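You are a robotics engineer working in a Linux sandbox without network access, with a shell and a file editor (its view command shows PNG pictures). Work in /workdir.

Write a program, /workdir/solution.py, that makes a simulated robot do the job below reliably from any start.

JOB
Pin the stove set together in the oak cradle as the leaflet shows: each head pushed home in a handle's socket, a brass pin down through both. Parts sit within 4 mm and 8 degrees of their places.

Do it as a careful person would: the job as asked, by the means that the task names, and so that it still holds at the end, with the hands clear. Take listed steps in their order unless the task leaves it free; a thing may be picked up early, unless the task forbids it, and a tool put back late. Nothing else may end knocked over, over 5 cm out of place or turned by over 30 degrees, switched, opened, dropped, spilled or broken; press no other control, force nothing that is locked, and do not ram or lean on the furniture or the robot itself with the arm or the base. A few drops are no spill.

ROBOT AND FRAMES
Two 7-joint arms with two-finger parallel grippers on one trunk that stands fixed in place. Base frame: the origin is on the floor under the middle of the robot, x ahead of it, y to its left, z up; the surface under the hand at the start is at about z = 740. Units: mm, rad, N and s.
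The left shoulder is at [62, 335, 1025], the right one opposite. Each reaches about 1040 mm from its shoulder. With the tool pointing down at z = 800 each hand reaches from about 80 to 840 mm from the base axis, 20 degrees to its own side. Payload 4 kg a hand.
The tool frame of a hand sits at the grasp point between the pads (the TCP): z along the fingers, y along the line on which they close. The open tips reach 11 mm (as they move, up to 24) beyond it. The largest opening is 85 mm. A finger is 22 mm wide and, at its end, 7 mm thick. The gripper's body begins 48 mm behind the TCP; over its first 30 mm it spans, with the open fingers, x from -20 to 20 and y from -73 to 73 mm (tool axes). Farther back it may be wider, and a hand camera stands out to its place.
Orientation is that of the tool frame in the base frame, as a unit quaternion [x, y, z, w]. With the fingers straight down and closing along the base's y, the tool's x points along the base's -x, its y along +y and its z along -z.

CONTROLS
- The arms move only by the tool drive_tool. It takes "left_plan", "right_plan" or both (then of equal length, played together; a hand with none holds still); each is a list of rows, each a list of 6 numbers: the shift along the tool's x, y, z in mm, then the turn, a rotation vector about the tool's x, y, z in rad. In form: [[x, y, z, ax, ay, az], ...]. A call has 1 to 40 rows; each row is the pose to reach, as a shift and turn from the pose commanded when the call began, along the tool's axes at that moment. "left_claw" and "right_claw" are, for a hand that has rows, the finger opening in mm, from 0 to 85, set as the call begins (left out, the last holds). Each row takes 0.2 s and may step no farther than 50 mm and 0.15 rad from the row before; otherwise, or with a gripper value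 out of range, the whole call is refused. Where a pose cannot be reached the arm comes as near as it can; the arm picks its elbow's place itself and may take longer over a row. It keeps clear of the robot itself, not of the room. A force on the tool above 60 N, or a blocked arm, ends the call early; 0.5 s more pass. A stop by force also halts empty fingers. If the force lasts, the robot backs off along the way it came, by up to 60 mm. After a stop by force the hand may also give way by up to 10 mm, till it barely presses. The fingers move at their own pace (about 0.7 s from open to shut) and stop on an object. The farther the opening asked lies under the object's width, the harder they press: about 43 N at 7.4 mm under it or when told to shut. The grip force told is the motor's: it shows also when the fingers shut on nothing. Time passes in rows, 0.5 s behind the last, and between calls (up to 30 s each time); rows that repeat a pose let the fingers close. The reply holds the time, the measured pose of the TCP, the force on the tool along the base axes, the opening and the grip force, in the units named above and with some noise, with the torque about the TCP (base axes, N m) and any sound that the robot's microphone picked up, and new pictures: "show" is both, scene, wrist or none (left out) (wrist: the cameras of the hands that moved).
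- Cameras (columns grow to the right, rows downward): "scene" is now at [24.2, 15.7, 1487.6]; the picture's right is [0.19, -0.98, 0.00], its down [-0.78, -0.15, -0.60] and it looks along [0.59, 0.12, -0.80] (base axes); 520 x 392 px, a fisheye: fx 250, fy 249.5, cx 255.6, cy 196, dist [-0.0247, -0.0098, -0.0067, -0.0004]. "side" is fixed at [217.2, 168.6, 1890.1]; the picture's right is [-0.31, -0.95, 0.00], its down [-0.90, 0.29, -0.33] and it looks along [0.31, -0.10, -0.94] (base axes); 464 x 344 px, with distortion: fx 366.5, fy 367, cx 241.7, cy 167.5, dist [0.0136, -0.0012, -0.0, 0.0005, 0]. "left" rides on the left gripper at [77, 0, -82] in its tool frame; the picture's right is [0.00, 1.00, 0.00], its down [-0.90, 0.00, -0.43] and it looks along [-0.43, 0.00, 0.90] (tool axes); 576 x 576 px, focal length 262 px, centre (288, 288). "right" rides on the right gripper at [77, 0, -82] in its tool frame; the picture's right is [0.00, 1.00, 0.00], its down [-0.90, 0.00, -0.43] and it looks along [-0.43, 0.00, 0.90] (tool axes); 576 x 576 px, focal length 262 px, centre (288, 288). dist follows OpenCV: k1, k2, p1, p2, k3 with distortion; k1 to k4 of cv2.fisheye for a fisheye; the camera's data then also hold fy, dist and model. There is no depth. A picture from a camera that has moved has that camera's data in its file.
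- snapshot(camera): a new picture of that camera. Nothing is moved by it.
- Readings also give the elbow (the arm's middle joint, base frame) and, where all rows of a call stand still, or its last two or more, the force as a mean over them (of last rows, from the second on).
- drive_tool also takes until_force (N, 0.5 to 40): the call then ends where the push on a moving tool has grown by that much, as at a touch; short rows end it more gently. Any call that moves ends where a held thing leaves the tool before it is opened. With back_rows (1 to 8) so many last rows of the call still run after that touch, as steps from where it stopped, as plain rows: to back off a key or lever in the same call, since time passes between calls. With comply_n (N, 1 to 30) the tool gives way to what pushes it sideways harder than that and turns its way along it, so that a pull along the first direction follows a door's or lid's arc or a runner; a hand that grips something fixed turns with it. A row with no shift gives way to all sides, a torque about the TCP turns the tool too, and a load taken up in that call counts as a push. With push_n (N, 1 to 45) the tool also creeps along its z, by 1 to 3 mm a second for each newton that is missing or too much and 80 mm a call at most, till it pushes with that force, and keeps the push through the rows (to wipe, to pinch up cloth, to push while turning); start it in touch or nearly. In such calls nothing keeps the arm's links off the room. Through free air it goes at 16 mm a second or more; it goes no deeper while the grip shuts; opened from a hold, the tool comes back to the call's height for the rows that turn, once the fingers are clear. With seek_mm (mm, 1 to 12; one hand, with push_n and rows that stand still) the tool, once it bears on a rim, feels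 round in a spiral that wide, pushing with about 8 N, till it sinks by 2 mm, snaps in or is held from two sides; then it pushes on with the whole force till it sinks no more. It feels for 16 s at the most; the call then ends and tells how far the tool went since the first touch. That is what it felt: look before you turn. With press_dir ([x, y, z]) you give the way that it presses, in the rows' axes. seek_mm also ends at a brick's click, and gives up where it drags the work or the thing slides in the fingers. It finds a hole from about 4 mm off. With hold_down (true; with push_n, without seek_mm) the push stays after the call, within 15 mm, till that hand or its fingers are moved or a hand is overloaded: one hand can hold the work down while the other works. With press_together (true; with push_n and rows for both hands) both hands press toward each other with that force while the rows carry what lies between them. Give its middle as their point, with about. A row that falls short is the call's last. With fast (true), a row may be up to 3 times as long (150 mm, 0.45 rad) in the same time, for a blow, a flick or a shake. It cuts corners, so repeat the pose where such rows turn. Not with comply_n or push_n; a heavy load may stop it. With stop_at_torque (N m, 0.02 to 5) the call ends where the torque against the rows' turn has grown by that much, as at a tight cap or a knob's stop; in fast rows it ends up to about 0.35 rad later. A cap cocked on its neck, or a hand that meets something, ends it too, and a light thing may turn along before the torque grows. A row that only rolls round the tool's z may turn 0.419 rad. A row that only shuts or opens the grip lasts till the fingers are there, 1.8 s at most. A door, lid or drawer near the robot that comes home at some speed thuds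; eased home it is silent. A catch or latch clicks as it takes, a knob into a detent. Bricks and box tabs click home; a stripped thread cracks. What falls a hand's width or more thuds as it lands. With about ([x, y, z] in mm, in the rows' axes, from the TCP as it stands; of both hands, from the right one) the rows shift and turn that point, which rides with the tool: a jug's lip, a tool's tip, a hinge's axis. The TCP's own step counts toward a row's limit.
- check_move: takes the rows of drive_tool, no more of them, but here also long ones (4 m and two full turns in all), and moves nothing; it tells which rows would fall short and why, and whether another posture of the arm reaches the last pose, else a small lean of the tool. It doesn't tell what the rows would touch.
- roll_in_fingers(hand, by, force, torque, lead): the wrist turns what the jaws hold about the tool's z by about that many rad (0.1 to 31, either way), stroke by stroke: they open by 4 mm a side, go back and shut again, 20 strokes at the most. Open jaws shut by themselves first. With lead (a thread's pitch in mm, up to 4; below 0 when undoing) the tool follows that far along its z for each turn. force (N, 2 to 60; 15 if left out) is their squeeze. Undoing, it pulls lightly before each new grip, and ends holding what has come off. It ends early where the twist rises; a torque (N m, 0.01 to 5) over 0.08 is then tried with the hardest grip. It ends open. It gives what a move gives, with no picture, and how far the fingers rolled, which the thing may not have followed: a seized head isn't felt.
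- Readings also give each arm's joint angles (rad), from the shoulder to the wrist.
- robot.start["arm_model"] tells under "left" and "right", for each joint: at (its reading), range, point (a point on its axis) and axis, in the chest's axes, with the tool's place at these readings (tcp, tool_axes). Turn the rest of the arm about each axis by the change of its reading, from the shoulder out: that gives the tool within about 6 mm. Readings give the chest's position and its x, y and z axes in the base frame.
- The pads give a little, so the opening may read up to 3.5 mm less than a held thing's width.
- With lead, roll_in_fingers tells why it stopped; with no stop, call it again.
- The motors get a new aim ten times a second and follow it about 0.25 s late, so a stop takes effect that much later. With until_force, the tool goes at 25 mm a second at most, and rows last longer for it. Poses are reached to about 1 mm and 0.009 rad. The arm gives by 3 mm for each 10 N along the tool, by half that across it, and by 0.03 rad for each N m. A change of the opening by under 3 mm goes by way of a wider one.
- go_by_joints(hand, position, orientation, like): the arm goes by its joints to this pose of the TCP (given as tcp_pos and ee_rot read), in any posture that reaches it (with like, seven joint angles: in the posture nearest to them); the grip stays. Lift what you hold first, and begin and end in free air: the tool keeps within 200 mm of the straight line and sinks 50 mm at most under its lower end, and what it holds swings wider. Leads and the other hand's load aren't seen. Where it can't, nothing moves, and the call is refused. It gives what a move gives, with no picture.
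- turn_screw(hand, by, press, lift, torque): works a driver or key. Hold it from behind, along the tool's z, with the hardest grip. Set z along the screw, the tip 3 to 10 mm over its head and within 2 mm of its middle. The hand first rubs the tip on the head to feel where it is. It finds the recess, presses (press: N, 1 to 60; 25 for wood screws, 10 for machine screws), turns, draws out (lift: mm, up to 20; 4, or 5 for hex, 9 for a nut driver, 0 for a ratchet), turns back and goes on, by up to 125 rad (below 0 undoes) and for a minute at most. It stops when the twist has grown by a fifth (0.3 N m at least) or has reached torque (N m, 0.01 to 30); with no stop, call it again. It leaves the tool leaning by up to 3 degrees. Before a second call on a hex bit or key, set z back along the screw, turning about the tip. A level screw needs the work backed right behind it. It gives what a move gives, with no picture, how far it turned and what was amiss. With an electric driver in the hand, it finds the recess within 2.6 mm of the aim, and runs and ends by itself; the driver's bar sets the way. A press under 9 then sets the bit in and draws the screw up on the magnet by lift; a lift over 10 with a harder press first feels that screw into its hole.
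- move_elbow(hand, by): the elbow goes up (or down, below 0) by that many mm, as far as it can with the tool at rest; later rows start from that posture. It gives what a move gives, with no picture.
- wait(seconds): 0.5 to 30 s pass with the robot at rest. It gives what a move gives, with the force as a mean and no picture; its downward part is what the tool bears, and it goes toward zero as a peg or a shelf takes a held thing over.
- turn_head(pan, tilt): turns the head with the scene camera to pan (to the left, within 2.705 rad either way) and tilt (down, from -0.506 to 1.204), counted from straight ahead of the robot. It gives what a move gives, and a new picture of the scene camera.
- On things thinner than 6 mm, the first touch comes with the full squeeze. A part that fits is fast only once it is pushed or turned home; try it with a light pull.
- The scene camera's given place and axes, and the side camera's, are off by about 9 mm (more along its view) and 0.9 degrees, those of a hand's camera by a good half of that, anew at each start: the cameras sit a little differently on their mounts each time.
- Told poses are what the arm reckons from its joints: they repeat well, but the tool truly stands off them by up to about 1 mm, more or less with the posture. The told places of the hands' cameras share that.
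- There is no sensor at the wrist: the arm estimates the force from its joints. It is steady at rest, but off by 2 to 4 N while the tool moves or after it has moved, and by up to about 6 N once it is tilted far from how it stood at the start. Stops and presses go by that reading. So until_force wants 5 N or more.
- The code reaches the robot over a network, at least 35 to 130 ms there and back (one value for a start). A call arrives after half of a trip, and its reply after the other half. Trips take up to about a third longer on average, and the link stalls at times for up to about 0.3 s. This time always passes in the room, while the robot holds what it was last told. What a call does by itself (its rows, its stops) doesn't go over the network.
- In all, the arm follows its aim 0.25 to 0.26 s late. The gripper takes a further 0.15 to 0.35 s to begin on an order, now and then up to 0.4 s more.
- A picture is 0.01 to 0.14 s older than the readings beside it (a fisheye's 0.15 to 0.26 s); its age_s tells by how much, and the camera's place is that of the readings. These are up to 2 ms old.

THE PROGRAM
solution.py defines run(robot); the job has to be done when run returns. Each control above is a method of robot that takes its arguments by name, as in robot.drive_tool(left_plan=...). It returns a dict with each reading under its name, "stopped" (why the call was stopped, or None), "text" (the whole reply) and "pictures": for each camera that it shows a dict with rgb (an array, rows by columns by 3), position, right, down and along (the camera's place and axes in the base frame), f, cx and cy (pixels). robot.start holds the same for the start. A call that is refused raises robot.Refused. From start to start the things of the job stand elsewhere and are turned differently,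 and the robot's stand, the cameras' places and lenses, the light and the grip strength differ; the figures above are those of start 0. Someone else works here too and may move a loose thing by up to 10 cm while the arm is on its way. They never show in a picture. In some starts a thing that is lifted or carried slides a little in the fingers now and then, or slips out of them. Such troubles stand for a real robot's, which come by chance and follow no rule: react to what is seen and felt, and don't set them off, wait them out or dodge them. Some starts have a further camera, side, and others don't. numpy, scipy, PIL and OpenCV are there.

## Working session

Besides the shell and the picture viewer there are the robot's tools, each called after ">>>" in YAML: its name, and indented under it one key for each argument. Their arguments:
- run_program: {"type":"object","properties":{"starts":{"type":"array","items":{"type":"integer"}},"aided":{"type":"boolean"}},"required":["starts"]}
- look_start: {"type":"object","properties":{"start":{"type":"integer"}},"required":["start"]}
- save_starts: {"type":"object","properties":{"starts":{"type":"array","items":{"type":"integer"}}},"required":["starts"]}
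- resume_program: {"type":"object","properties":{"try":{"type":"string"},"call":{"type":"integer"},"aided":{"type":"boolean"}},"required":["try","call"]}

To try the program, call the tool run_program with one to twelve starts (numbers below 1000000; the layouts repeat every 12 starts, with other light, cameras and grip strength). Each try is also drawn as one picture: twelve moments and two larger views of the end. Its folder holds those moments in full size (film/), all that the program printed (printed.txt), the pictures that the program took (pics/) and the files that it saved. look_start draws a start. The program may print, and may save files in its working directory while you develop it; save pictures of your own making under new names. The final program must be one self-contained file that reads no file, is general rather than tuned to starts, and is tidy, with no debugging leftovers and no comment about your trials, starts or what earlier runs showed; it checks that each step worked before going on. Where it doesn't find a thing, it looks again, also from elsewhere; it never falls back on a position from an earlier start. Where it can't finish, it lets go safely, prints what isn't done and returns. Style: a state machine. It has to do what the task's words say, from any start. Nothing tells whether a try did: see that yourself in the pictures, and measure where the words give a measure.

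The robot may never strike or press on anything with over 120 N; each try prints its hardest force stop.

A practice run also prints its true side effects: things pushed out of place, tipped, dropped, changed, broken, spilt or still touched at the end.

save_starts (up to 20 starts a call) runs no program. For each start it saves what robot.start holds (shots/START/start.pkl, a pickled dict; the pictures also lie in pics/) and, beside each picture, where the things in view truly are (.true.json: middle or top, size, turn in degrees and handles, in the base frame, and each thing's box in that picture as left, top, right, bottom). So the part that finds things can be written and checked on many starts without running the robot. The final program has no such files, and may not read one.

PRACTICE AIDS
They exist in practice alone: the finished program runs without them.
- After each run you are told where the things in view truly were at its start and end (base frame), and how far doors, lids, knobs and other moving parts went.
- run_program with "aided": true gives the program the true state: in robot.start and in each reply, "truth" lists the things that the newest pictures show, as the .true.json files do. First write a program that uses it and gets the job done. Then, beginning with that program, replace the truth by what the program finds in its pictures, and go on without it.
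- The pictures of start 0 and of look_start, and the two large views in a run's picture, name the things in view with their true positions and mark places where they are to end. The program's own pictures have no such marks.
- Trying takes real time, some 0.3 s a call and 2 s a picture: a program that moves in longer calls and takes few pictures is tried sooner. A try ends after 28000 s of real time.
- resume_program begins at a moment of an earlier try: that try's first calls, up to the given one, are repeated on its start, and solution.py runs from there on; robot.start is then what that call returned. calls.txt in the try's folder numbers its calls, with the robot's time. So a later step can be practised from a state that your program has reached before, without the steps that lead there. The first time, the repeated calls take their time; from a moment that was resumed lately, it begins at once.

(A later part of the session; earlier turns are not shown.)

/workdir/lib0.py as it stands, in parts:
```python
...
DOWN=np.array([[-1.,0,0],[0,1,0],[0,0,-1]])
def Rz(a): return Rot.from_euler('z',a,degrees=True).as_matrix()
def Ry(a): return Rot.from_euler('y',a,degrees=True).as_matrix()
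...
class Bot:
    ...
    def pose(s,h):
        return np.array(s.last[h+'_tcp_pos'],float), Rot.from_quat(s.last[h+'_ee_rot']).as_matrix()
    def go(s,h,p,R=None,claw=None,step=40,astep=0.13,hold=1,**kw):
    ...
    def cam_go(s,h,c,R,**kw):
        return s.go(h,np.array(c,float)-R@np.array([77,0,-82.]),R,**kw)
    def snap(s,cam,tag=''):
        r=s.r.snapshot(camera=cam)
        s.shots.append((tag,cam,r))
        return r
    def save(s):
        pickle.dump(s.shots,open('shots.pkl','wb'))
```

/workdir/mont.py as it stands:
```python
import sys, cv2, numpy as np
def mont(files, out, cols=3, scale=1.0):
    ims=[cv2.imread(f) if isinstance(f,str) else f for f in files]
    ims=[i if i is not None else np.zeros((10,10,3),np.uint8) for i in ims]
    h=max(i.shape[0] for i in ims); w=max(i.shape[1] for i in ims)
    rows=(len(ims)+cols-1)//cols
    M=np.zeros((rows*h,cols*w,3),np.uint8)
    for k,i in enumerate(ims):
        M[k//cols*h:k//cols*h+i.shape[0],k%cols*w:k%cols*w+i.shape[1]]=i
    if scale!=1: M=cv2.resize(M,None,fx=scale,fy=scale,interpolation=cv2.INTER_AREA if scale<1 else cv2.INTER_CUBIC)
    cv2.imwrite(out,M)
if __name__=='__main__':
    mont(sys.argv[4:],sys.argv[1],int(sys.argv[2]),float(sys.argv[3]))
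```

View /workdir/v/a.png

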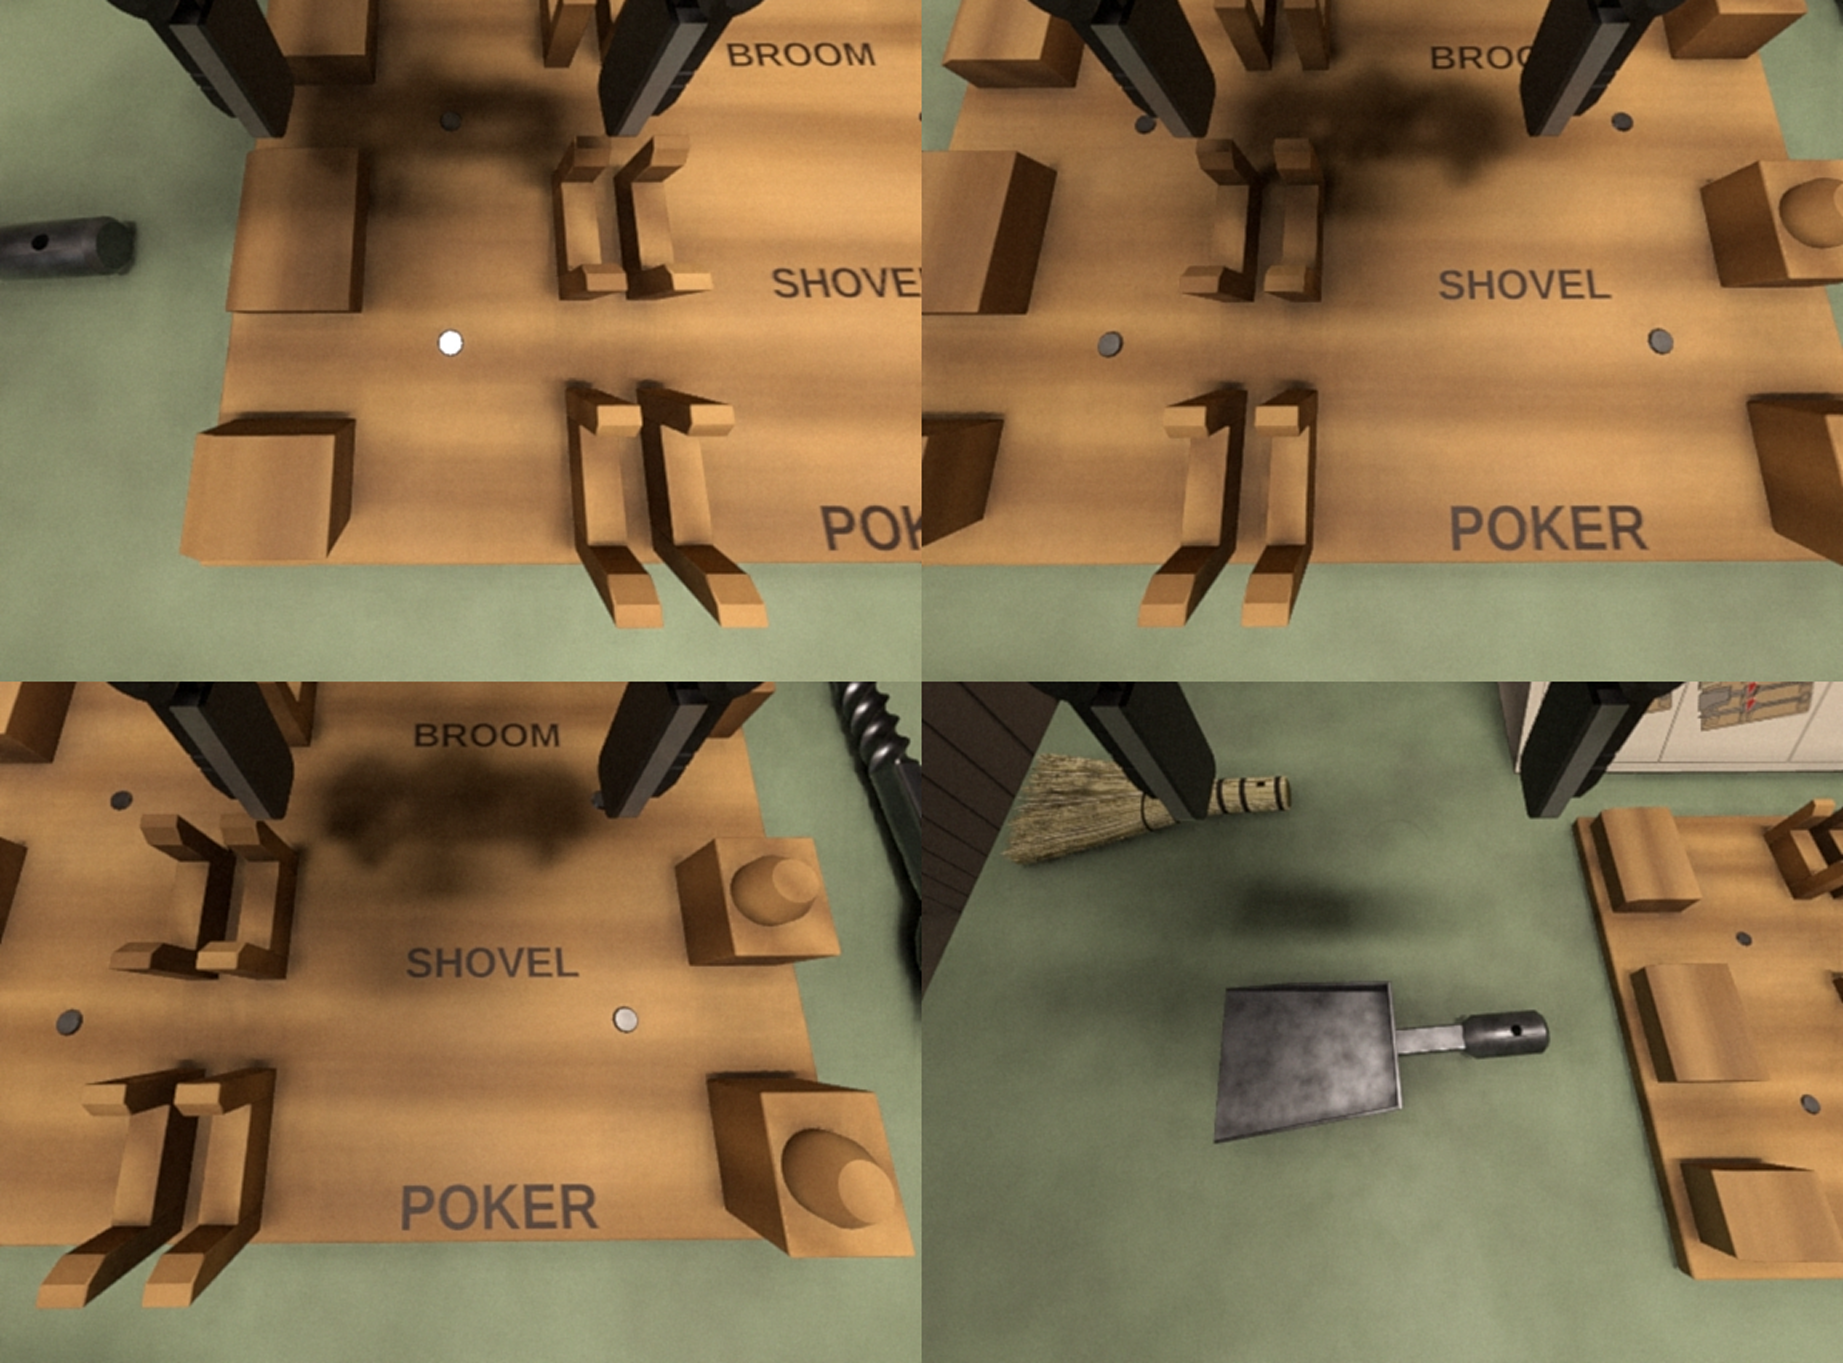

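View /workdir/v/b.png

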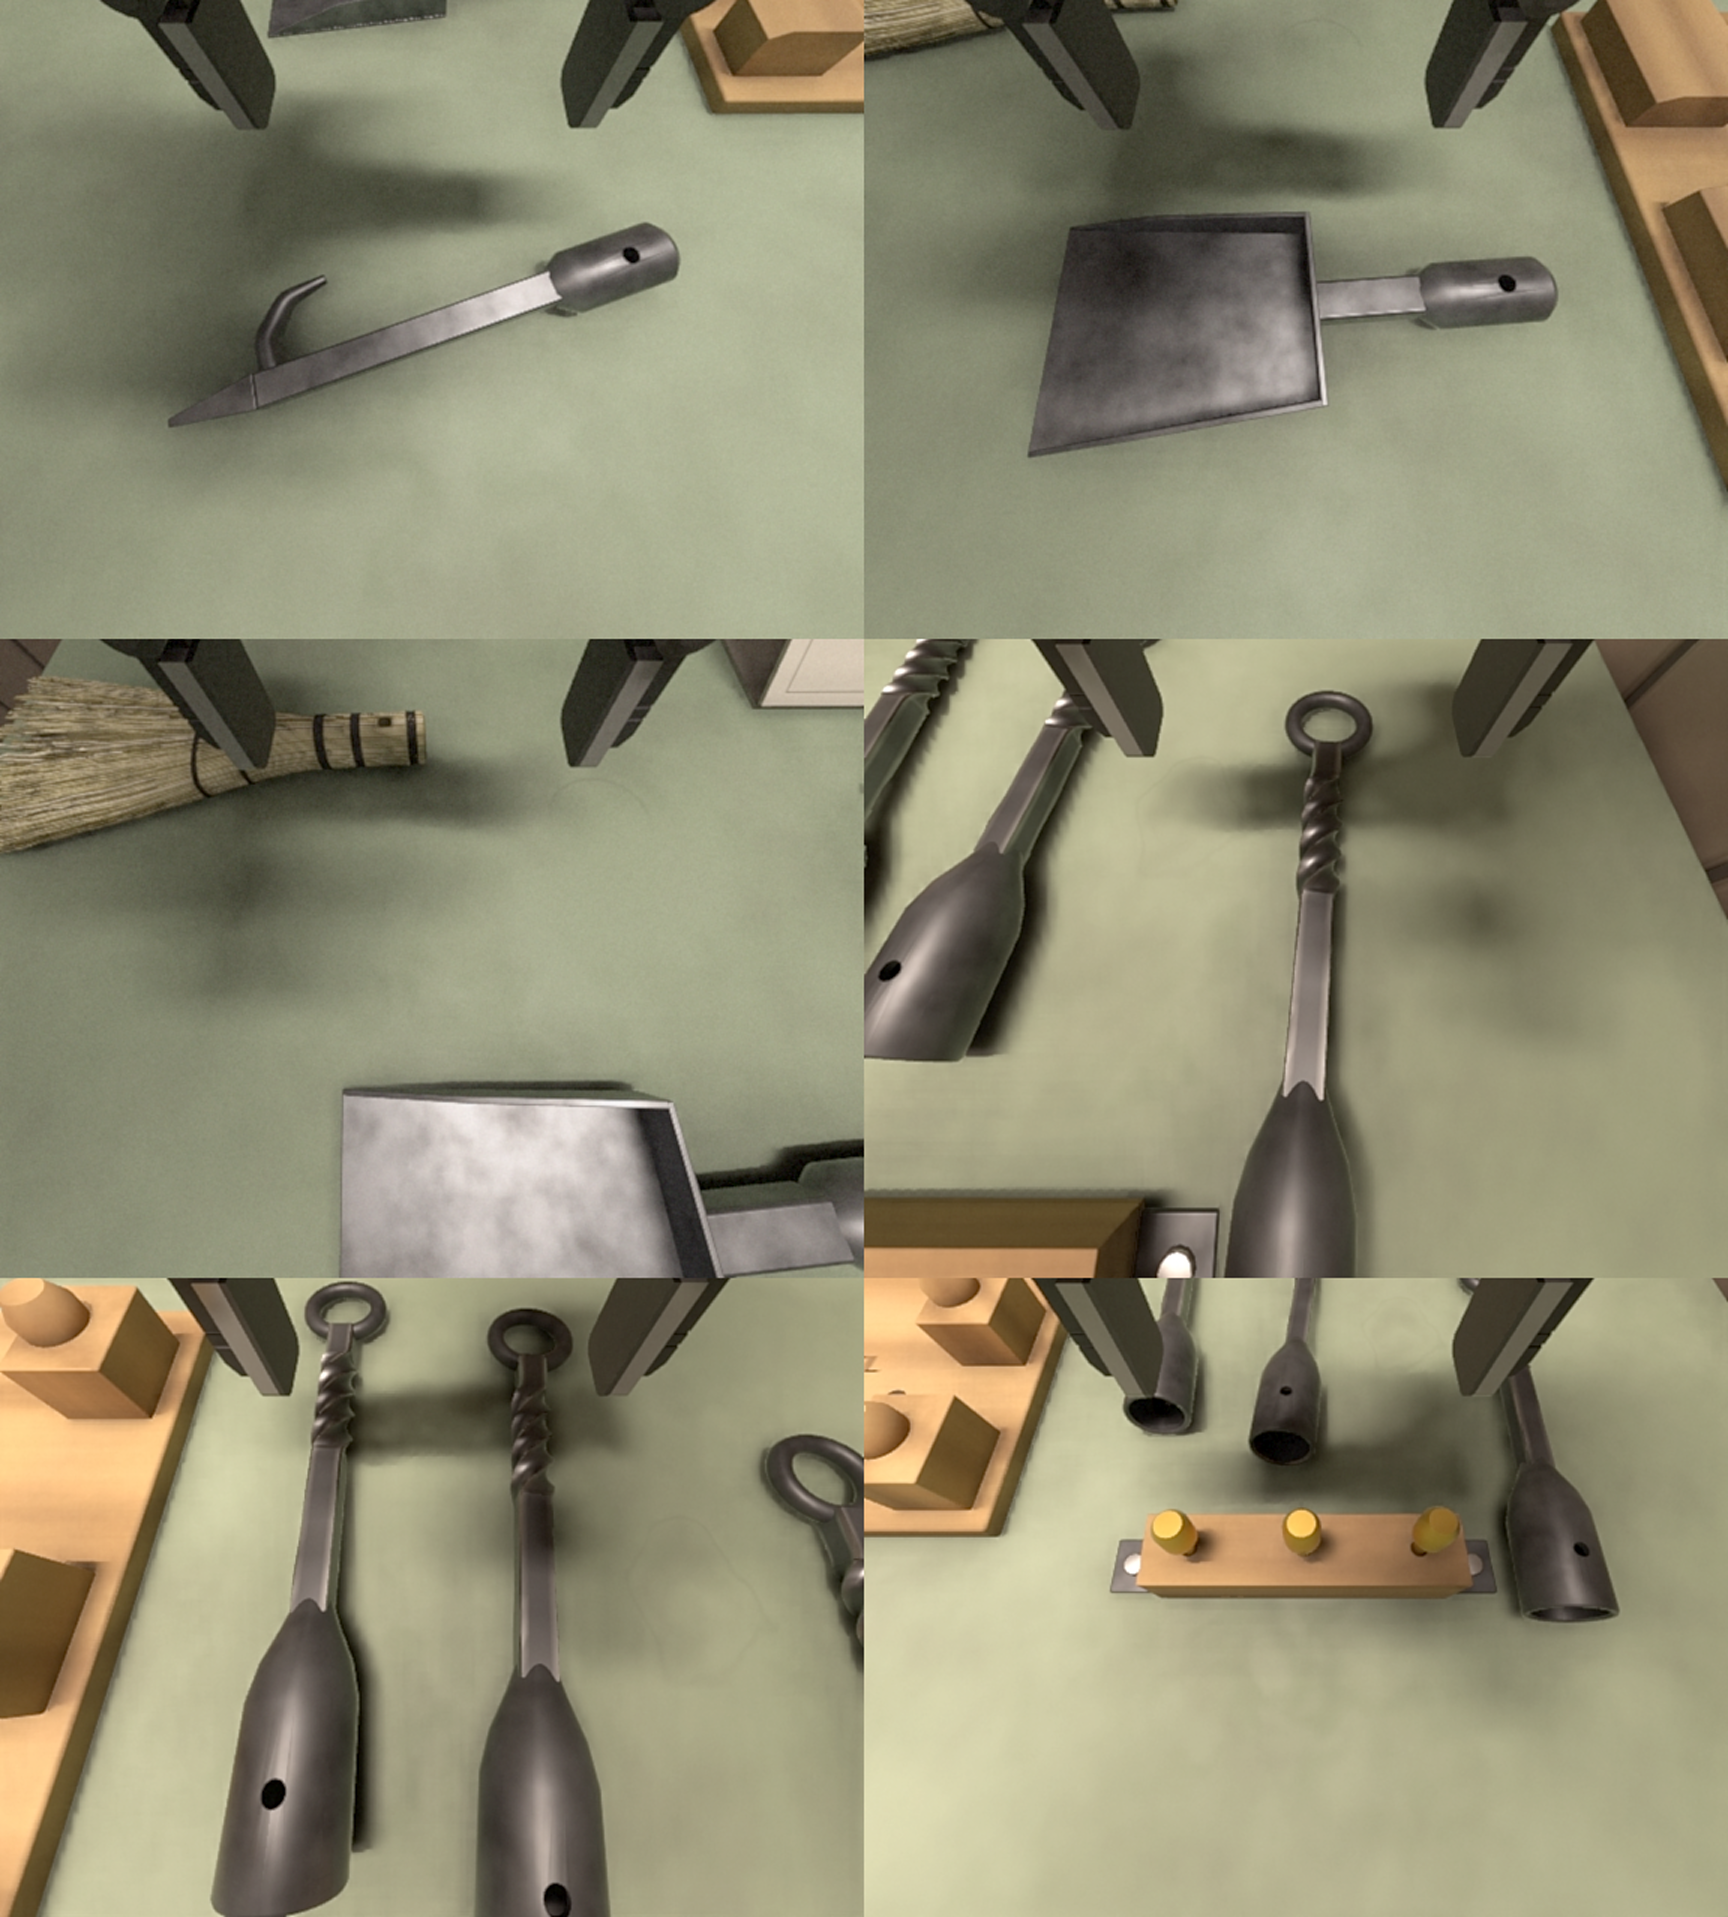

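View /workdir/v/c.png

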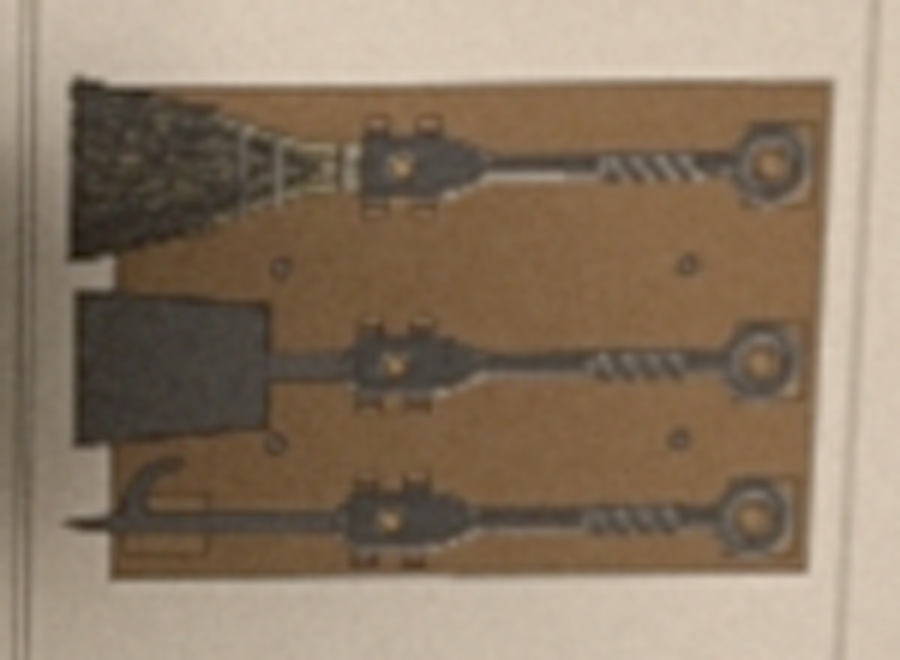

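```bash
cd /workdir; python3 - <<'E'
import pickle, numpy as np
from scipy.spatial.transform import Rotation as Rot
np.set_printoptions(precision=4,suppress=True,linewidth=150)
S=pickle.load(open('runs/002_start0/shots.pkl','rb'))
print(S[3][2]['truth']); print(S[3][2]['taken'] if len(str(S[3][2]['taken']))<500 else 'long')
p=S[3][2]['pictures']['left']; print({k:v for k,v in p.items() if k!='rgb'})
# home configuration from each start's arm model
for h in ('left','right'):
  for i in (0,1,7):
    m=pickle.load(open(f'shots/{i}/start.pkl','rb'))['arm_model'][h]
    P=np.array(m['point']);A=np.array(m['axis']);q=np.array(m['at']);t=np.array(m['tcp']);R=np.array(m['tool_axes']).T
    P=P.copy();A=A/np.linalg.norm(A,axis=1)[:,None]
    for j in range(7):
        M=Rot.from_rotvec(-A[j]*q[j]).as_matrix()
        P[j+1:]=(P[j+1:]-P[j])@M.T+P[j];A[j+1:]=A[j+1:]@M.T;t=M@(t-P[j])+P[j];R=M@R
    print(h,i); 
    if i==0: print(np.c_[P,A])
    print(t,R.ravel())
E
```

```text
[{'name': 'socket handle', 'centre': [696.0, -196.0, 751.0], 'size': [231.0, 39.0, 31.0], 'yaw': 2.0, 'tilt': 3, 'foot_top_z': [729.0, 774.0]}, {'name': 'poker head', 'centre': [433.0, 380.0, 749.0], 'size': [190.0, 49.0, 24.0], 'yaw': -72.0, 'tilt': 3, 'foot_top_z': [732.0, 766.0]}, {'name': 'brass pin', 'centre': [512.0, -226.0, 770.0], 'size': [13.0, 13.0, 53.0], 'yaw': -90.0, 'tilt': 0, 'foot_top_z': [744.0, 797.0]}, {'name': 'socket handle', 'centre': [677.0, -272.0, 751.0], 'size': [231.0, 39.0, 31.0], 'yaw': -6.0, 'tilt': 3, 'foot_top_z': [729.0, 774.0]}, {'name': 'shovel head', 'centre': [629.0, 377.0, 752.0], 'size': [185.0, 84.0, 24.0], 'yaw': -86.0, 'tilt': 0, 'foot_top_z': [740.0, 764.0]}, {'name': 'brass pin', 'centre': [512.0, -269.0, 771.0], 'size': [13.0, 13.0, 53.0], 'yaw': -90.0, 'tilt': 1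, 'foot_top_z': [744.0, 797.0]}, {'name': 'socket handle', 'centre': [604.0, -382.0, 751.0], 'size': [231.0, 39.0, 31.0], 'yaw': -5.0, 'tilt': 3, 'foot_top_z': [729.0, 774.0]}, {'name': 'stove broom head', 'centre': [802.0, 537.0, 752.0], 'size': [188.0, 102.0, 24.0], 'yaw': -87.0, 'tilt': 0, 'foot_top_z': [740.0, 764.0]}, {'name': 'brass pin', 'centre': [513.0, -314.0, 771.0], 'size': [13.0, 13.0, 53.0], 'yaw': -90.0, 'tilt': 1, 'foot_top_z': [744.0, 797.0]}, {'name': 'stove set leaflet', 'centre': [929.0, 60.0, 873.0], 'size': [420.0, 193.0, 265.0], 'yaw': -90.0, 'tilt': 0, 'foot_top_z': [740.0, 1005.0]}]

{'position': array([ 765.8,  107.8, 1036.6]), 'right': array([ 0.0011,  1.    , -0.001 ]), 'down': array([0.5567, 0.0002, 0.8307]), 'along': array([ 0.8307, -0.0014, -0.5567]), 'f': 262.2, 'cx': 288.0, 'cy': 288.0, 'age_s': 0.047}
left 0
[[  60.      330.     -128.4       0.        0.       -1.    ]
 [  59.9936  335.4231    0.        0.0001    1.        0.    ]
 [  59.992   341.7897  210.4211    0.0001    0.        1.    ]
 [  60.0605  335.455   420.7349    0.0002    1.        0.    ]
 [  60.0193  329.0081  629.1131    0.0001   -0.        1.    ]
 [  60.0213  328.8441  735.1293    0.0002    1.        0.    ]
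 [  60.0112  328.6533  902.6295    0.       -0.0001    1.    ]]
[  59.9476  328.6158 1044.6295] [-1.     -0.0002  0.      0.0002 -1.     -0.0001  0.     -0.0001  1.    ]
left 1
[  59.9362  328.6931 1044.645 ] [-1.     -0.0001 -0.0001  0.0001 -1.      0.     -0.0001  0.      1.    ]
left 7
[  60.0968  328.5213 1044.5477] [-1.     -0.0001  0.0001  0.0001 -1.     -0.0001  0.0001 -0.0001  1.    ]
right 0
[[  60.     -330.     -128.4       0.        0.        1.    ]
 [  60.0214 -335.4203    0.        0.0001    1.        0.    ]
 [  59.9553 -341.7414  210.3708    0.        0.       -1.    ]
 [  59.948  -335.3104  420.739     0.0001    1.       -0.    ]
 [  59.9789 -328.9262  629.2065    0.       -0.0001   -1.    ]
 [  59.9233 -328.7763  735.0872    0.        1.       -0.0001]
 [  59.8583 -328.5731  902.5874    0.       -0.0001   -1.    ]]
[  59.8103 -328.5916 1044.5874] [-1.     -0.     -0.      0.     -1.      0.0001 -0.      0.0001  1.    ]
right 1
[  59.8915 -328.6786 1044.6048] [-1.      0.0001 -0.0001 -0.0001 -1.      0.     -0.0001  0.      1.    ]
right 7
[  60.0361 -328.5871 1044.6172] [-1.     -0.0001  0.      0.0001 -1.      0.0001  0.      0.0001  1.    ]
```

```bash
cd /workdir; cat >> lib0.py <<'E'
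def look_R(yaw,lean_dir=0,lean=0):
    """tool down with yaw, then its z leaned by `lean` degrees toward the base direction lean_dir"""
    return Rz(lean_dir)@Ry(-lean)@Rz(-lean_dir)@Rz(yaw)@DOWN
def view(b,h,target,dist,R,tag,up=12):
    ax=R@Ry(up)@np.array([-0.4312,0,0.9023])
    c=np.array(target,float)-ax*dist
    b.cam_go(h,c,R,hold=2); b.snap(h,tag); b.shots[-1][2]['reading']={k:v for k,v in b.last.items() if k!='pictures'}
E
cat lib0.py > solution.py; cat >> solution.py <<'E'
def run(robot):
    b=Bot(robot)
    r=robot.check_move(left_plan=[[0,0,100,0,0,0],[-500,0,100,0,0,0],[0,0,0,0,0,-1.5]]); print(r)
    for w in (85,60,40,24,12,0,85):
        b.go('left',b.pose('left')[0],claw=w,hold=6); b.snap('left','finger%d'%w); b.shots[-1][2]['reading']=b.last
    C=[660,60,770]
    for yaw,ld,l,d,t in [(0,0,0,330,C),(45,0,0,300,C),(90,0,10,280,[640,80,770]),(90,0,20,200,[620,110,770]),(90,-90,25,230,[620,40,770]),(60,0,20,200,[700,120,770]),(0,0,20,200,[640,100,770]),(0,0,35,220,[600,100,770]),(-45,0,15,260,[640,80,770]),(-80,0,15,240,[640,80,770]),(-80,-60,40,200,[640,100,770])]:
        view(b,'left',t,d,look_R(yaw,ld,l),'cradle')
    b.go('left',[560,250,980],DOWN)
    for yaw,ld,l,d,t in [(0,0,10,200,[629,377,750]),(90,0,10,190,[629,377,750]),(90,0,25,190,[802,537,750]),(45,0,25,190,[802,500,750]),(0,0,25,190,[802,520,750]),(0,0,45,200,[802,520,750]),(0,0,45,200,[629,377,750]),(0,0,40,200,[433,380,750]),(60,0,0,190,[433,380,750]),(110,0,0,190,[433,380,750])]:
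        view(b,'left',t,d,look_R(yaw,ld,l),'heads')
    b.go('left',[450,400,1000],DOWN)
    for w in (85,60,40,24,12,0,85):
        b.go('right',b.pose('right')[0],claw=w,hold=6); b.snap('right','finger%d'%w); b.shots[-1][2]['reading']=b.last
    for yaw,ld,l,d,t in [(0,0,0,330,C),(45,0,0,300,[640,20,770]),(90,0,15,250,[620,0,770]),(90,0,20,200,[620,-60,770]),(0,0,25,200,[640,-60,770]),(0,0,40,220,[600,-60,770]),(130,0,15,240,[620,-20,770])]:
        view(b,'right',t,d,look_R(yaw,ld,l),'cradle')
    for yaw,ld,l,d,t in [(90,0,0,220,[620,-330,750]),(90,-90,35,200,[604,-382,750]),(170,0,0,220,[604,-330,750]),(90,0,0,190,[512,-270,780]),(0,0,10,220,[600,-330,750]),(0,0,40,180,[512,-300,780]),(0,0,0,150,[512,-270,780])]:
        view(b,'right',t,d,look_R(yaw,ld,l),'handles')
    b.save()
E
```

```text
(no output)
```

>>> run_program:
  starts: [0]

```text
start 0: the program ran to its end; ended at 131 s after 101 calls; force stops 0; side effects: none; picture: runs/003_start0/film.png
truly, at the start (base frame, mm): socket handle middle [696.0, -196.0, 751.0], turned 2.0 degrees; poker head middle [433.0, 380.0, 749.0], turned -72.0 degrees; brass pin middle [512.0, -226.0, 770.0], turned -90.0 degrees; socket handle middle [677.0, -272.0, 751.0], turned -6.0 degrees; shovel head middle [629.0, 377.0, 752.0], turned -86.0 degrees; brass pin middle [512.0, -269.0, 771.0], turned -90.0 degrees; socket handle middle [604.0, -382.0, 751.0], turned -5.0 degrees; stove broom head middle [802.0, 537.0, 752.0], turned -87.0 degrees; brass pin middle [513.0, -314.0, 771.0], turned -90.0 degrees
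truly, at the end (base frame, mm): socket handle middle [696.0, -196.0, 751.0], turned 2.0 degrees; poker head middle [433.0, 380.0, 749.0], turned -72.0 degrees; brass pin middle [512.0, -226.0, 770.0], turned -90.0 degrees; socket handle middle [677.0, -272.0, 751.0], turned -6.0 degrees; shovel head middle [629.0, 377.0, 752.0], turned -86.0 degrees; brass pin middle [512.0, -269.0, 771.0], turned -90.0 degrees; socket handle middle [604.0, -382.0, 751.0], turned -5.0 degrees; stove broom head middle [802.0, 537.0, 752.0], turned -87.0 degrees; brass pin middle [513.0, -314.0, 771.0], turned -90.0 degrees
left go [ 450  400 1000] -> [ 450.1  400.1 1000.1] rot err 0.004 F [0.1, -2.1, 0.1] w 84.8 None t 70.8
right go [ 511.7 -362.5 1012.1] -> [ 511.7 -362.5 1012.1] rot err 0.000 F [0.1, 1.7, 0.6] w 85.1 None t 72.8
right go [ 511.7 -362.5 1012.1] -> [ 511.7 -362.5 1012.1] rot err 0.000 F [0.2, 1.7, 0.4] w 60.5 None t 75.4
right go [ 511.7 -362.5 1012.1] -> [ 511.7 -362.5 1012.1] rot err 0.000 F [0.0, 1.8, 0.6] w 40.3 None t 77.8
right go [ 511.7 -362.5 1012.1] -> [ 511.7 -362.5 1012.1] rot err 0.000 F [-0.1, 2.0, 0.4] w 24.0 None t 80.2
right go [ 511.7 -362.5 1012.1] -> [ 511.7 -362.5 1012.1] rot err 0.000 F [-0.1, 1.8, 0.4] w 12.2 None t 82.6
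right go [ 511.7 -362.5 1012.1] -> [ 511.7 -362.5 1012.1] rot err 0.000 F [0.0, 1.8, 0.2] w 0.0 None t 85.0
right go [ 511.7 -362.5 1012.1] -> [ 511.7 -362.5 1012.1] rot err 0.000 F [0.0, 1.7, 0.0] w 85.1 None t 87.8
right go [ 659.7   60.  1008.8] -> [ 613.8  -69.9 1009.4] rot err 0.003 F [-0.5, 0.7, 0.4] w 85.1 None t 91.3
right go [644.8  24.8 979.7] -> [645.3  24.8 980.5] rot err 0.000 F [-0.4, 1.7, 0.2] w 85.1 None t 93.7
right go [578.3  18.5 925.6] -> [577.8  17.9 925.6] rot err 0.006 F [-0.7, 2.6, 1.3] w 85.1 None t 96.2
right go [581.5 -29.8 875.7] -> [581.4 -29.7 875.7] rot err 0.007 F [0.4, 1.5, 1.7] w 85.1 None t 97.6
right go [619.8 -60.  884.7] -> [619.9 -59.8 883.8] rot err 0.007 F [0.0, 2.8, 1.5] w 85.1 None t 101.2
right go [534.7 -60.  887.4] -> [534.8 -60.1 887.8] rot err 0.006 F [-1.2, 1.2, 0.8] w 85.1 None t 102.8
right go [567.9  -4.1 912.7] -> [568.1  -3.7 912.3] rot err 0.008 F [-0.2, 0.8, 2.7] w 85.1 None t 107.4
right go [ 620.  -304.5  881.9] -> [ 620.  -305.5  882.6] rot err 0.004 F [-0.3, 1.7, 1.7] w 85.1 None t 110.0
right go [ 604.  -292.8  824.8] -> [ 605.1 -292.   824.5] rot err 0.008 F [-0.7, 0.3, 1.2] w 85.1 None t 112.0
right go [ 578.9 -325.6  881.9] -> [ 578.7 -325.2  882.8] rot err 0.006 F [0.1, 1.6, 3.3] w 85.1 None t 115.4
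right go [ 512.  -237.5  882.7] -> [ 512.1 -238.2  882. ] rot err 0.004 F [-2.1, 1.4, 0.8] w 85.1 None t 118.6
right go [ 602.2 -330.   884.3] -> [ 602.  -329.3  883.9] rot err 0.002 F [0.5, 2.1, 1.4] w 85.1 None t 122.2
right go [ 478.9 -300.   873.6] -> [ 479.2 -300.3  873.6] rot err 0.005 F [0.0, -0.2, 2.0] w 85.1 None t 127.9
right go [ 553.9 -270.   843.8] -> [ 482.2 -299.2  884.3] rot err 0.725 F [-1.1, 1.6, 2.3] w 85.1 stopped in row 1 (right hand): the arm was blocked (upper arm on something outside); the commanded pose is now the measured one t 130.9
```

```bash
cd /workdir; head -c 1500 runs/003_start0/printed.txt; python3 - <<'E'
import pickle
S=pickle.load(open('runs/003_start0/shots.pkl','rb'))
for i,(tag,cam,r) in enumerate(S):
    d=r['reading']; print(i,tag,cam,[round(x) for x in d[cam+'_tcp_pos']],[round(x,2) for x in d[cam+'_joint angles']],[round(x) for x in d[cam+'_elbow']],(d['stopped'] or '')[:50])
print(S[8][2]['reading']['text'])
E
```

```text
{'stopped': None, 'text': 'left hand would fall short: row 2, 3 (row 2: joint 4 at its end (1 is at the shoulder); short by 276.0 mm and 0.0 rad; another posture of the arm reaches the last pose)', 'left hand would fall short': 'row 2, 3 (row 2: joint 4 at its end (1 is at the shoulder); short by 276.0 mm and 0.0 rad; another posture of the arm reaches the last pose)', 'pictures': {}}
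left go [ 455.7   62.8 1108.4] -> [ 455.7   62.8 1108.4] rot err 0.000 F [-0.7, -0.5, 0.3] w 85.1 None t 2.0
left go [ 455.7   62.8 1108.4] -> [ 455.7   62.8 1108.4] rot err 0.000 F [-0.8, -0.8, 0.5] w 60.5 None t 4.4
left go [ 455.7   62.8 1108.4] -> [ 455.7   62.8 1108.4] rot err 0.000 F [-0.7, -1.1, 0.1] w 40.3 None t 7.0
left go [ 455.7   62.8 1108.4] -> [ 455.7   62.8 1108.4] rot err 0.000 F [-0.3, -0.7, 0.2] w 24.3 None t 9.4
left go [ 455.7   62.8 1108.4] -> [ 455.7   62.8 1108.4] rot err 0.000 F [-0.8, -1.2, -0.4] w 12.5 None t 12.0
left go [ 455.7   62.8 1108.4] -> [ 455.7   62.8 1108.4] rot err 0.000 F [-1.1, -1.0, -0.1] w 0.0 None t 14.4
left go [ 455.7   62.8 1108.4] -> [ 455.7   62.8 1108.4] rot err 0.000 F [-0.4, -0.9, 0.6] w 84.8 None t 17.4
left go [ 659.7   60.  1008.8] -> [ 659.9   59.4 1008.3] rot err 0.003 F [-1.8, -1.7, 0.0] w 84.8 None t 19.9
left go [664.8  64.8 979.7] -> [664.8  65.8 980.5] rot err 0.005 F [-1.2, -2.4, -0.1] w 84.8 None t 22.2
left go [607.   91.4 957.3] -> [606.6  90.7 957.2] rot err 0.006 F [-1.3, -2.9, -1.3] w 84.8 None t 24.7
left go [581.5 140.2 875.0 finger85 left [456, 63, 1108] [0.4, 0.42, -0.33, 1.15, 0.13, 1.59, 2.44] [218, 269, 1410] 
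1 finger60 left [456, 63, 1108] [0.4, 0.42, -0.33, 1.15, 0.13, 1.59, 2.44] [218, 269, 1410] 
2 finger40 left [456, 63, 1108] [0.4, 0.42, -0.33, 1.15, 0.13, 1.59, 2.44] [218, 269, 1410] 
3 finger24 left [456, 63, 1108] [0.4, 0.42, -0.33, 1.15, 0.13, 1.59, 2.44] [218, 269, 1410] 
4 finger12 left [456, 63, 1108] [0.4, 0.42, -0.33, 1.15, 0.13, 1.59, 2.44] [218, 269, 1410] 
5 finger0 left [456, 63, 1108] [0.4, 0.42, -0.33, 1.15, 0.13, 1.59, 2.44] [218, 269, 1410] 
6 finger85 left [456, 63, 1108] [0.4, 0.42, -0.33, 1.15, 0.13, 1.59, 2.44] [218, 269, 1410] 
7 cradle left [660, 59, 1008] [0.37, 0.99, -0.27, 0.4, 0.23, 1.76, 2.66] [389, 207, 1257] 
8 cradle left [665, 66, 980] [0.37, 0.99, -0.17, 0.49, 0.14, 1.67, 1.9] [388, 208, 1258] 
9 cradle left [607, 91, 957] [0.44, 0.64, -0.01, 1.26, 0.09, 1.09, 1.09] [289, 228, 1363] 
10 cradle left [582, 141, 875] [0.49, 0.57, 0.1, 1.75, 0.18, 0.52, 1.01] [263, 228, 1379] 
11 cradle left [620, 121, 889] [-0.05, 0.8, -0.36, 1.32, -0.21, 0.97, 1.49] [360, 352, 1319] 
12 cradle left [676, 147, 881] [0.28, 0.72, -0.12, 1.42, 0.3, 0.69, 1.54] [329, 260, 1341] 
13 cradle left [630, 100, 886] [0.27, 0.7, -0.33, 1.5, 0.57, 0.73, 2.27] [320, 265, 1349] 
14 cradle left [545, 100, 892] [0.89, 0.49, 0.35, 2.03, 0.96, 0.23, 1.62] [191, 176, 1394] 
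15 cradle left [607, 68, 938] [0.15, 0.73, -0.68, 1.33, 0.68, 1.07, 2.99] [337, 296, 1340] 
16 cradle left [605, 63, 923] [-0.05, 1.28, -1.72, 1.35, 1.57, 1.71, 3.06] [460, 361, 1153] 
17 cradle left [605, 80, 912] [-0.18, 1.36, -1.83, 1.51, 1.63, 1.64, 3.06] [461, 417, 1118] 
18 heads left [639, 378, 866] [-0.7, 1.29, -1.59, 1.46, 1.41, 1.5, 2.37] [361, 598, 1148] 
19 heads left [612, 409, 852] [-0.8, 1.23, -1.5, 1.56, 1.36, 1.38, 0.81] [327, 621, 1171] 
20 heads left [758, 570, 841] [-0.85, 1.39, -1.52, 1.09, 1.49, 1.18, 1.31] [324, 648, 1105] 
21 heads left [780, 522, 853] [-0.75, 1.38, -1.52, 1.07, 1.52, 1.22, 2.02] [353, 620, 1112] 
22 heads left [788, 520, 856] [-0.74, 1.39, -1.54, 1.04, 1.54, 1.22, 2.81] [358, 616, 1108] 
23 heads left [743, 520, 851] [-1.03, 1.42, -1.48, 1.62, 1.96, 0.85, 2.34] [262, 693, 1095] 
24 heads left [572, 377, 851] [-0.99, 1.37, -1.53, 2.32, 2.24, 1.28, 1.63] [277, 679, 1115] 
25 heads left [493, 379, 853] [-1.05, 1.24, -1.51, 2.53, 2.21, 1.27, 1.44] [247, 679, 1169] 
26 heads left [449, 408, 853] [-0.99, 1.14, -1.56, 1.93, 1.17, 1.42, 1.19] [259, 654, 1205] 
27 heads left [422, 410, 852] [-1.04, 1.0, -1.45, 2.01, 1.08, 1.25, 0.37] [228, 638, 1257] 
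28 finger85 right [512, -362, 1012] [0.52, 0.46, 0.91, 1.53, -0.37, 1.33, -2.71] [232, -241, 1399] 
29 finger60 right [512, -362, 1012] [0.52, 0.46, 0.91, 1.53, -0.37, 1.33, -2.71] [232, -241, 1399] 
30 finger40 right [512, -362, 1012] [0.52, 0.46, 0.91, 1.53, -0.37, 1.33, -2.71] [232, -241, 1399] 
31 finger24 right [512, -362, 1012] [0.52, 0.46, 0.91, 1.53, -0.37, 1.33, -2.71] [232, -241, 1399] 
32 finger12 right [512, -362, 1012] [0.52, 0.46, 0.91, 1.53, -0.37, 1.33, -2.71] [232, -241, 1399] 
33 finger0 right [512, -362, 1012] [0.52, 0.46, 0.91, 1.53, -0.37, 1.33, -2.71] [232, -241, 1399] 
34 finger85 right [512, -362, 1012] [0.52, 0.46, 0.91, 1.53, -0.37, 1.33, -2.71] [232, -241, 1399] 
35 cradle right [614, -70, 1009] [0.84, 1.18, 1.88, 0.83, -1.47, 2.05, -3.06] [332, -48, 1179] 
36 cradle right [645, 25, 980] [0.64, 1.18, 1.48, 0.17, -1.41, 1.94, -2.81] [381, -106, 1181] 
37 cradle right [578, 18, 926] [1.27, 1.16, 1.62, 1.31, -1.21, 1.45, -1.5] [186, 38, 1186] 
38 cradle right [581, -30, 876] [1.32, 1.22, 1.6, 1.57, -1.31, 1.26, -1.29] [171, 52, 1162] 
39 cradle right [620, -60, 884] [1.25, 1.28, 1.68, 1.59, -1.44, 1.27, -2.76] [198, 51, 1140] 
40 cradle right [535, -60, 888] [1.61, 1.36, 1.78, 2.06, -1.65, 1.04, -2.57] [57, 83, 1104] 
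41 cradle right [568, -4, 912] [1.29, 1.22, 1.7, 1.42, -1.29, 1.48, -0.7] [181, 49, 1163] 
42 handles right [620, -306, 883] [0.65, 1.22, 1.6, 1.35, -1.23, 1.68, -0.85] [384, -100, 1165] 
43 handles right [605, -292, 824] [0.94, 1.56, 1.77, 1.33, -1.05, 1.51, -1.14] [318, 3, 1024] 
44 handles right [579, -325, 883] [0.67, 1.05, 1.43, 1.52, -1.04, 1.48, 0.61] [355, -108, 1227] 
45 handles right [512, -238, 882] [0.97, 1.18, 1.7, 1.74, -1.16, 1.62, -0.77] [291, -14, 1180] 
46 handles right [602, -329, 884] [0.72, 1.28, 1.78, 1.64, -1.41, 1.65, -2.18] [373, -73, 1140] 
47 handles right [479, -300, 874] [-0.32, 0.44, -0.59, 2.53, -0.64, -0.58, -2.6] [226, -392, 1406] 
48 handles right [482, -299, 884] [-0.62, 0.62, -1.09, 2.52, -0.95, -0.85, -2.23] [251, -477, 1370] stopped in row 1 (right hand): the arm was blocked
time_s: 22.2
left_tcp_pos: [664.8, 65.8, 980.5]
left_ee_rot: [-0.382, 0.924, 0.002, -0.001]
left_ft_force: [-1.2, -2.4, -0.1]
left_mean force: [-0.66, -2.43, -0.02]
left_moment: [0.37, -0.06, 0.11]
left_grip_width: 84.8
left_grasp_force: 0.1
left_joint angles: [0.374, 0.986, -0.171, 0.494, 0.145, 1.674, 1.904]
left_elbow: [388.1, 208.0, 1258.0]
right_tcp_pos: [511.7, -362.5, 1012.1]
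right_ee_rot: [0.0, 1.0, 0.0, 0.001]
right_ft_force: [-0.2, 0.2, 0.7]
right_mean force: [-0.21, 0.36, 0.7]
right_moment: [-0.31, 0.18, 0.09]
right_grip_width: 85.1
right_grasp_force: 0.0
right_joint angles: [0.517, 0.464, 0.908, 1.529, -0.372, 1.328, -2.714]
right_elbow: [231.9, -241.3, 1399.0]
left joints allow a turn about the tool's z of: [1.222, -5.236]
chest position: [-0.0, 0.1, 1024.9]
chest axes: [[1.0, 0.0, 0.0], [0.0, 1.0, 0.0], [0.0, 0.0, 1.0]]
head pan, tilt: [0.194, 0.927]
```

View /workdir/runs/003_start0/film.png

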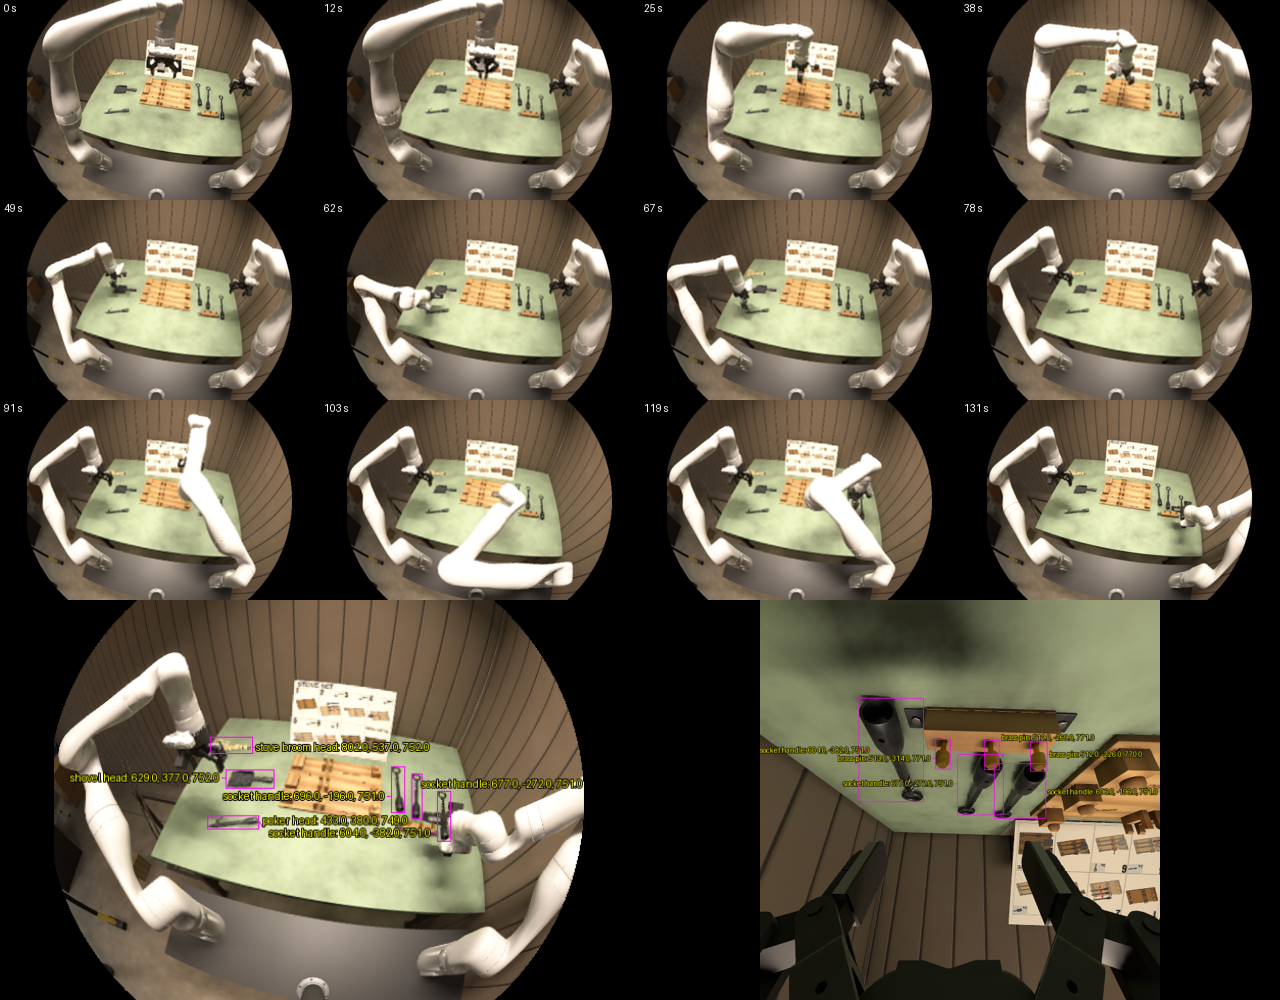

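```bash
cd /workdir; cat > dv.py <<'E'
import pickle, cv2, numpy as np
from mont import mont
def G(i,g=0.7): return (255*(i/255.)**g).astype(np.uint8)
def load(run): return pickle.load(open(f'runs/{run}/shots.pkl','rb'))
def bgr(s): return np.ascontiguousarray(s[2]['pictures'][s[1]]['rgb'][...,::-1])
def label(im,t):
    im=im.copy(); cv2.putText(im,str(t),(4,16),0,0.55,(0,255,255),1,cv2.LINE_AA); return im
E
python3 - <<'E'
from dv import *
S=load('003_start0')
mont([label(G(bgr(S[i])[:450]),i) for i in (7,10,11,14,17,38,40,20,21,23,24,25)],'v/a.png',3,1.1)
E
```

```text
(no output)
```

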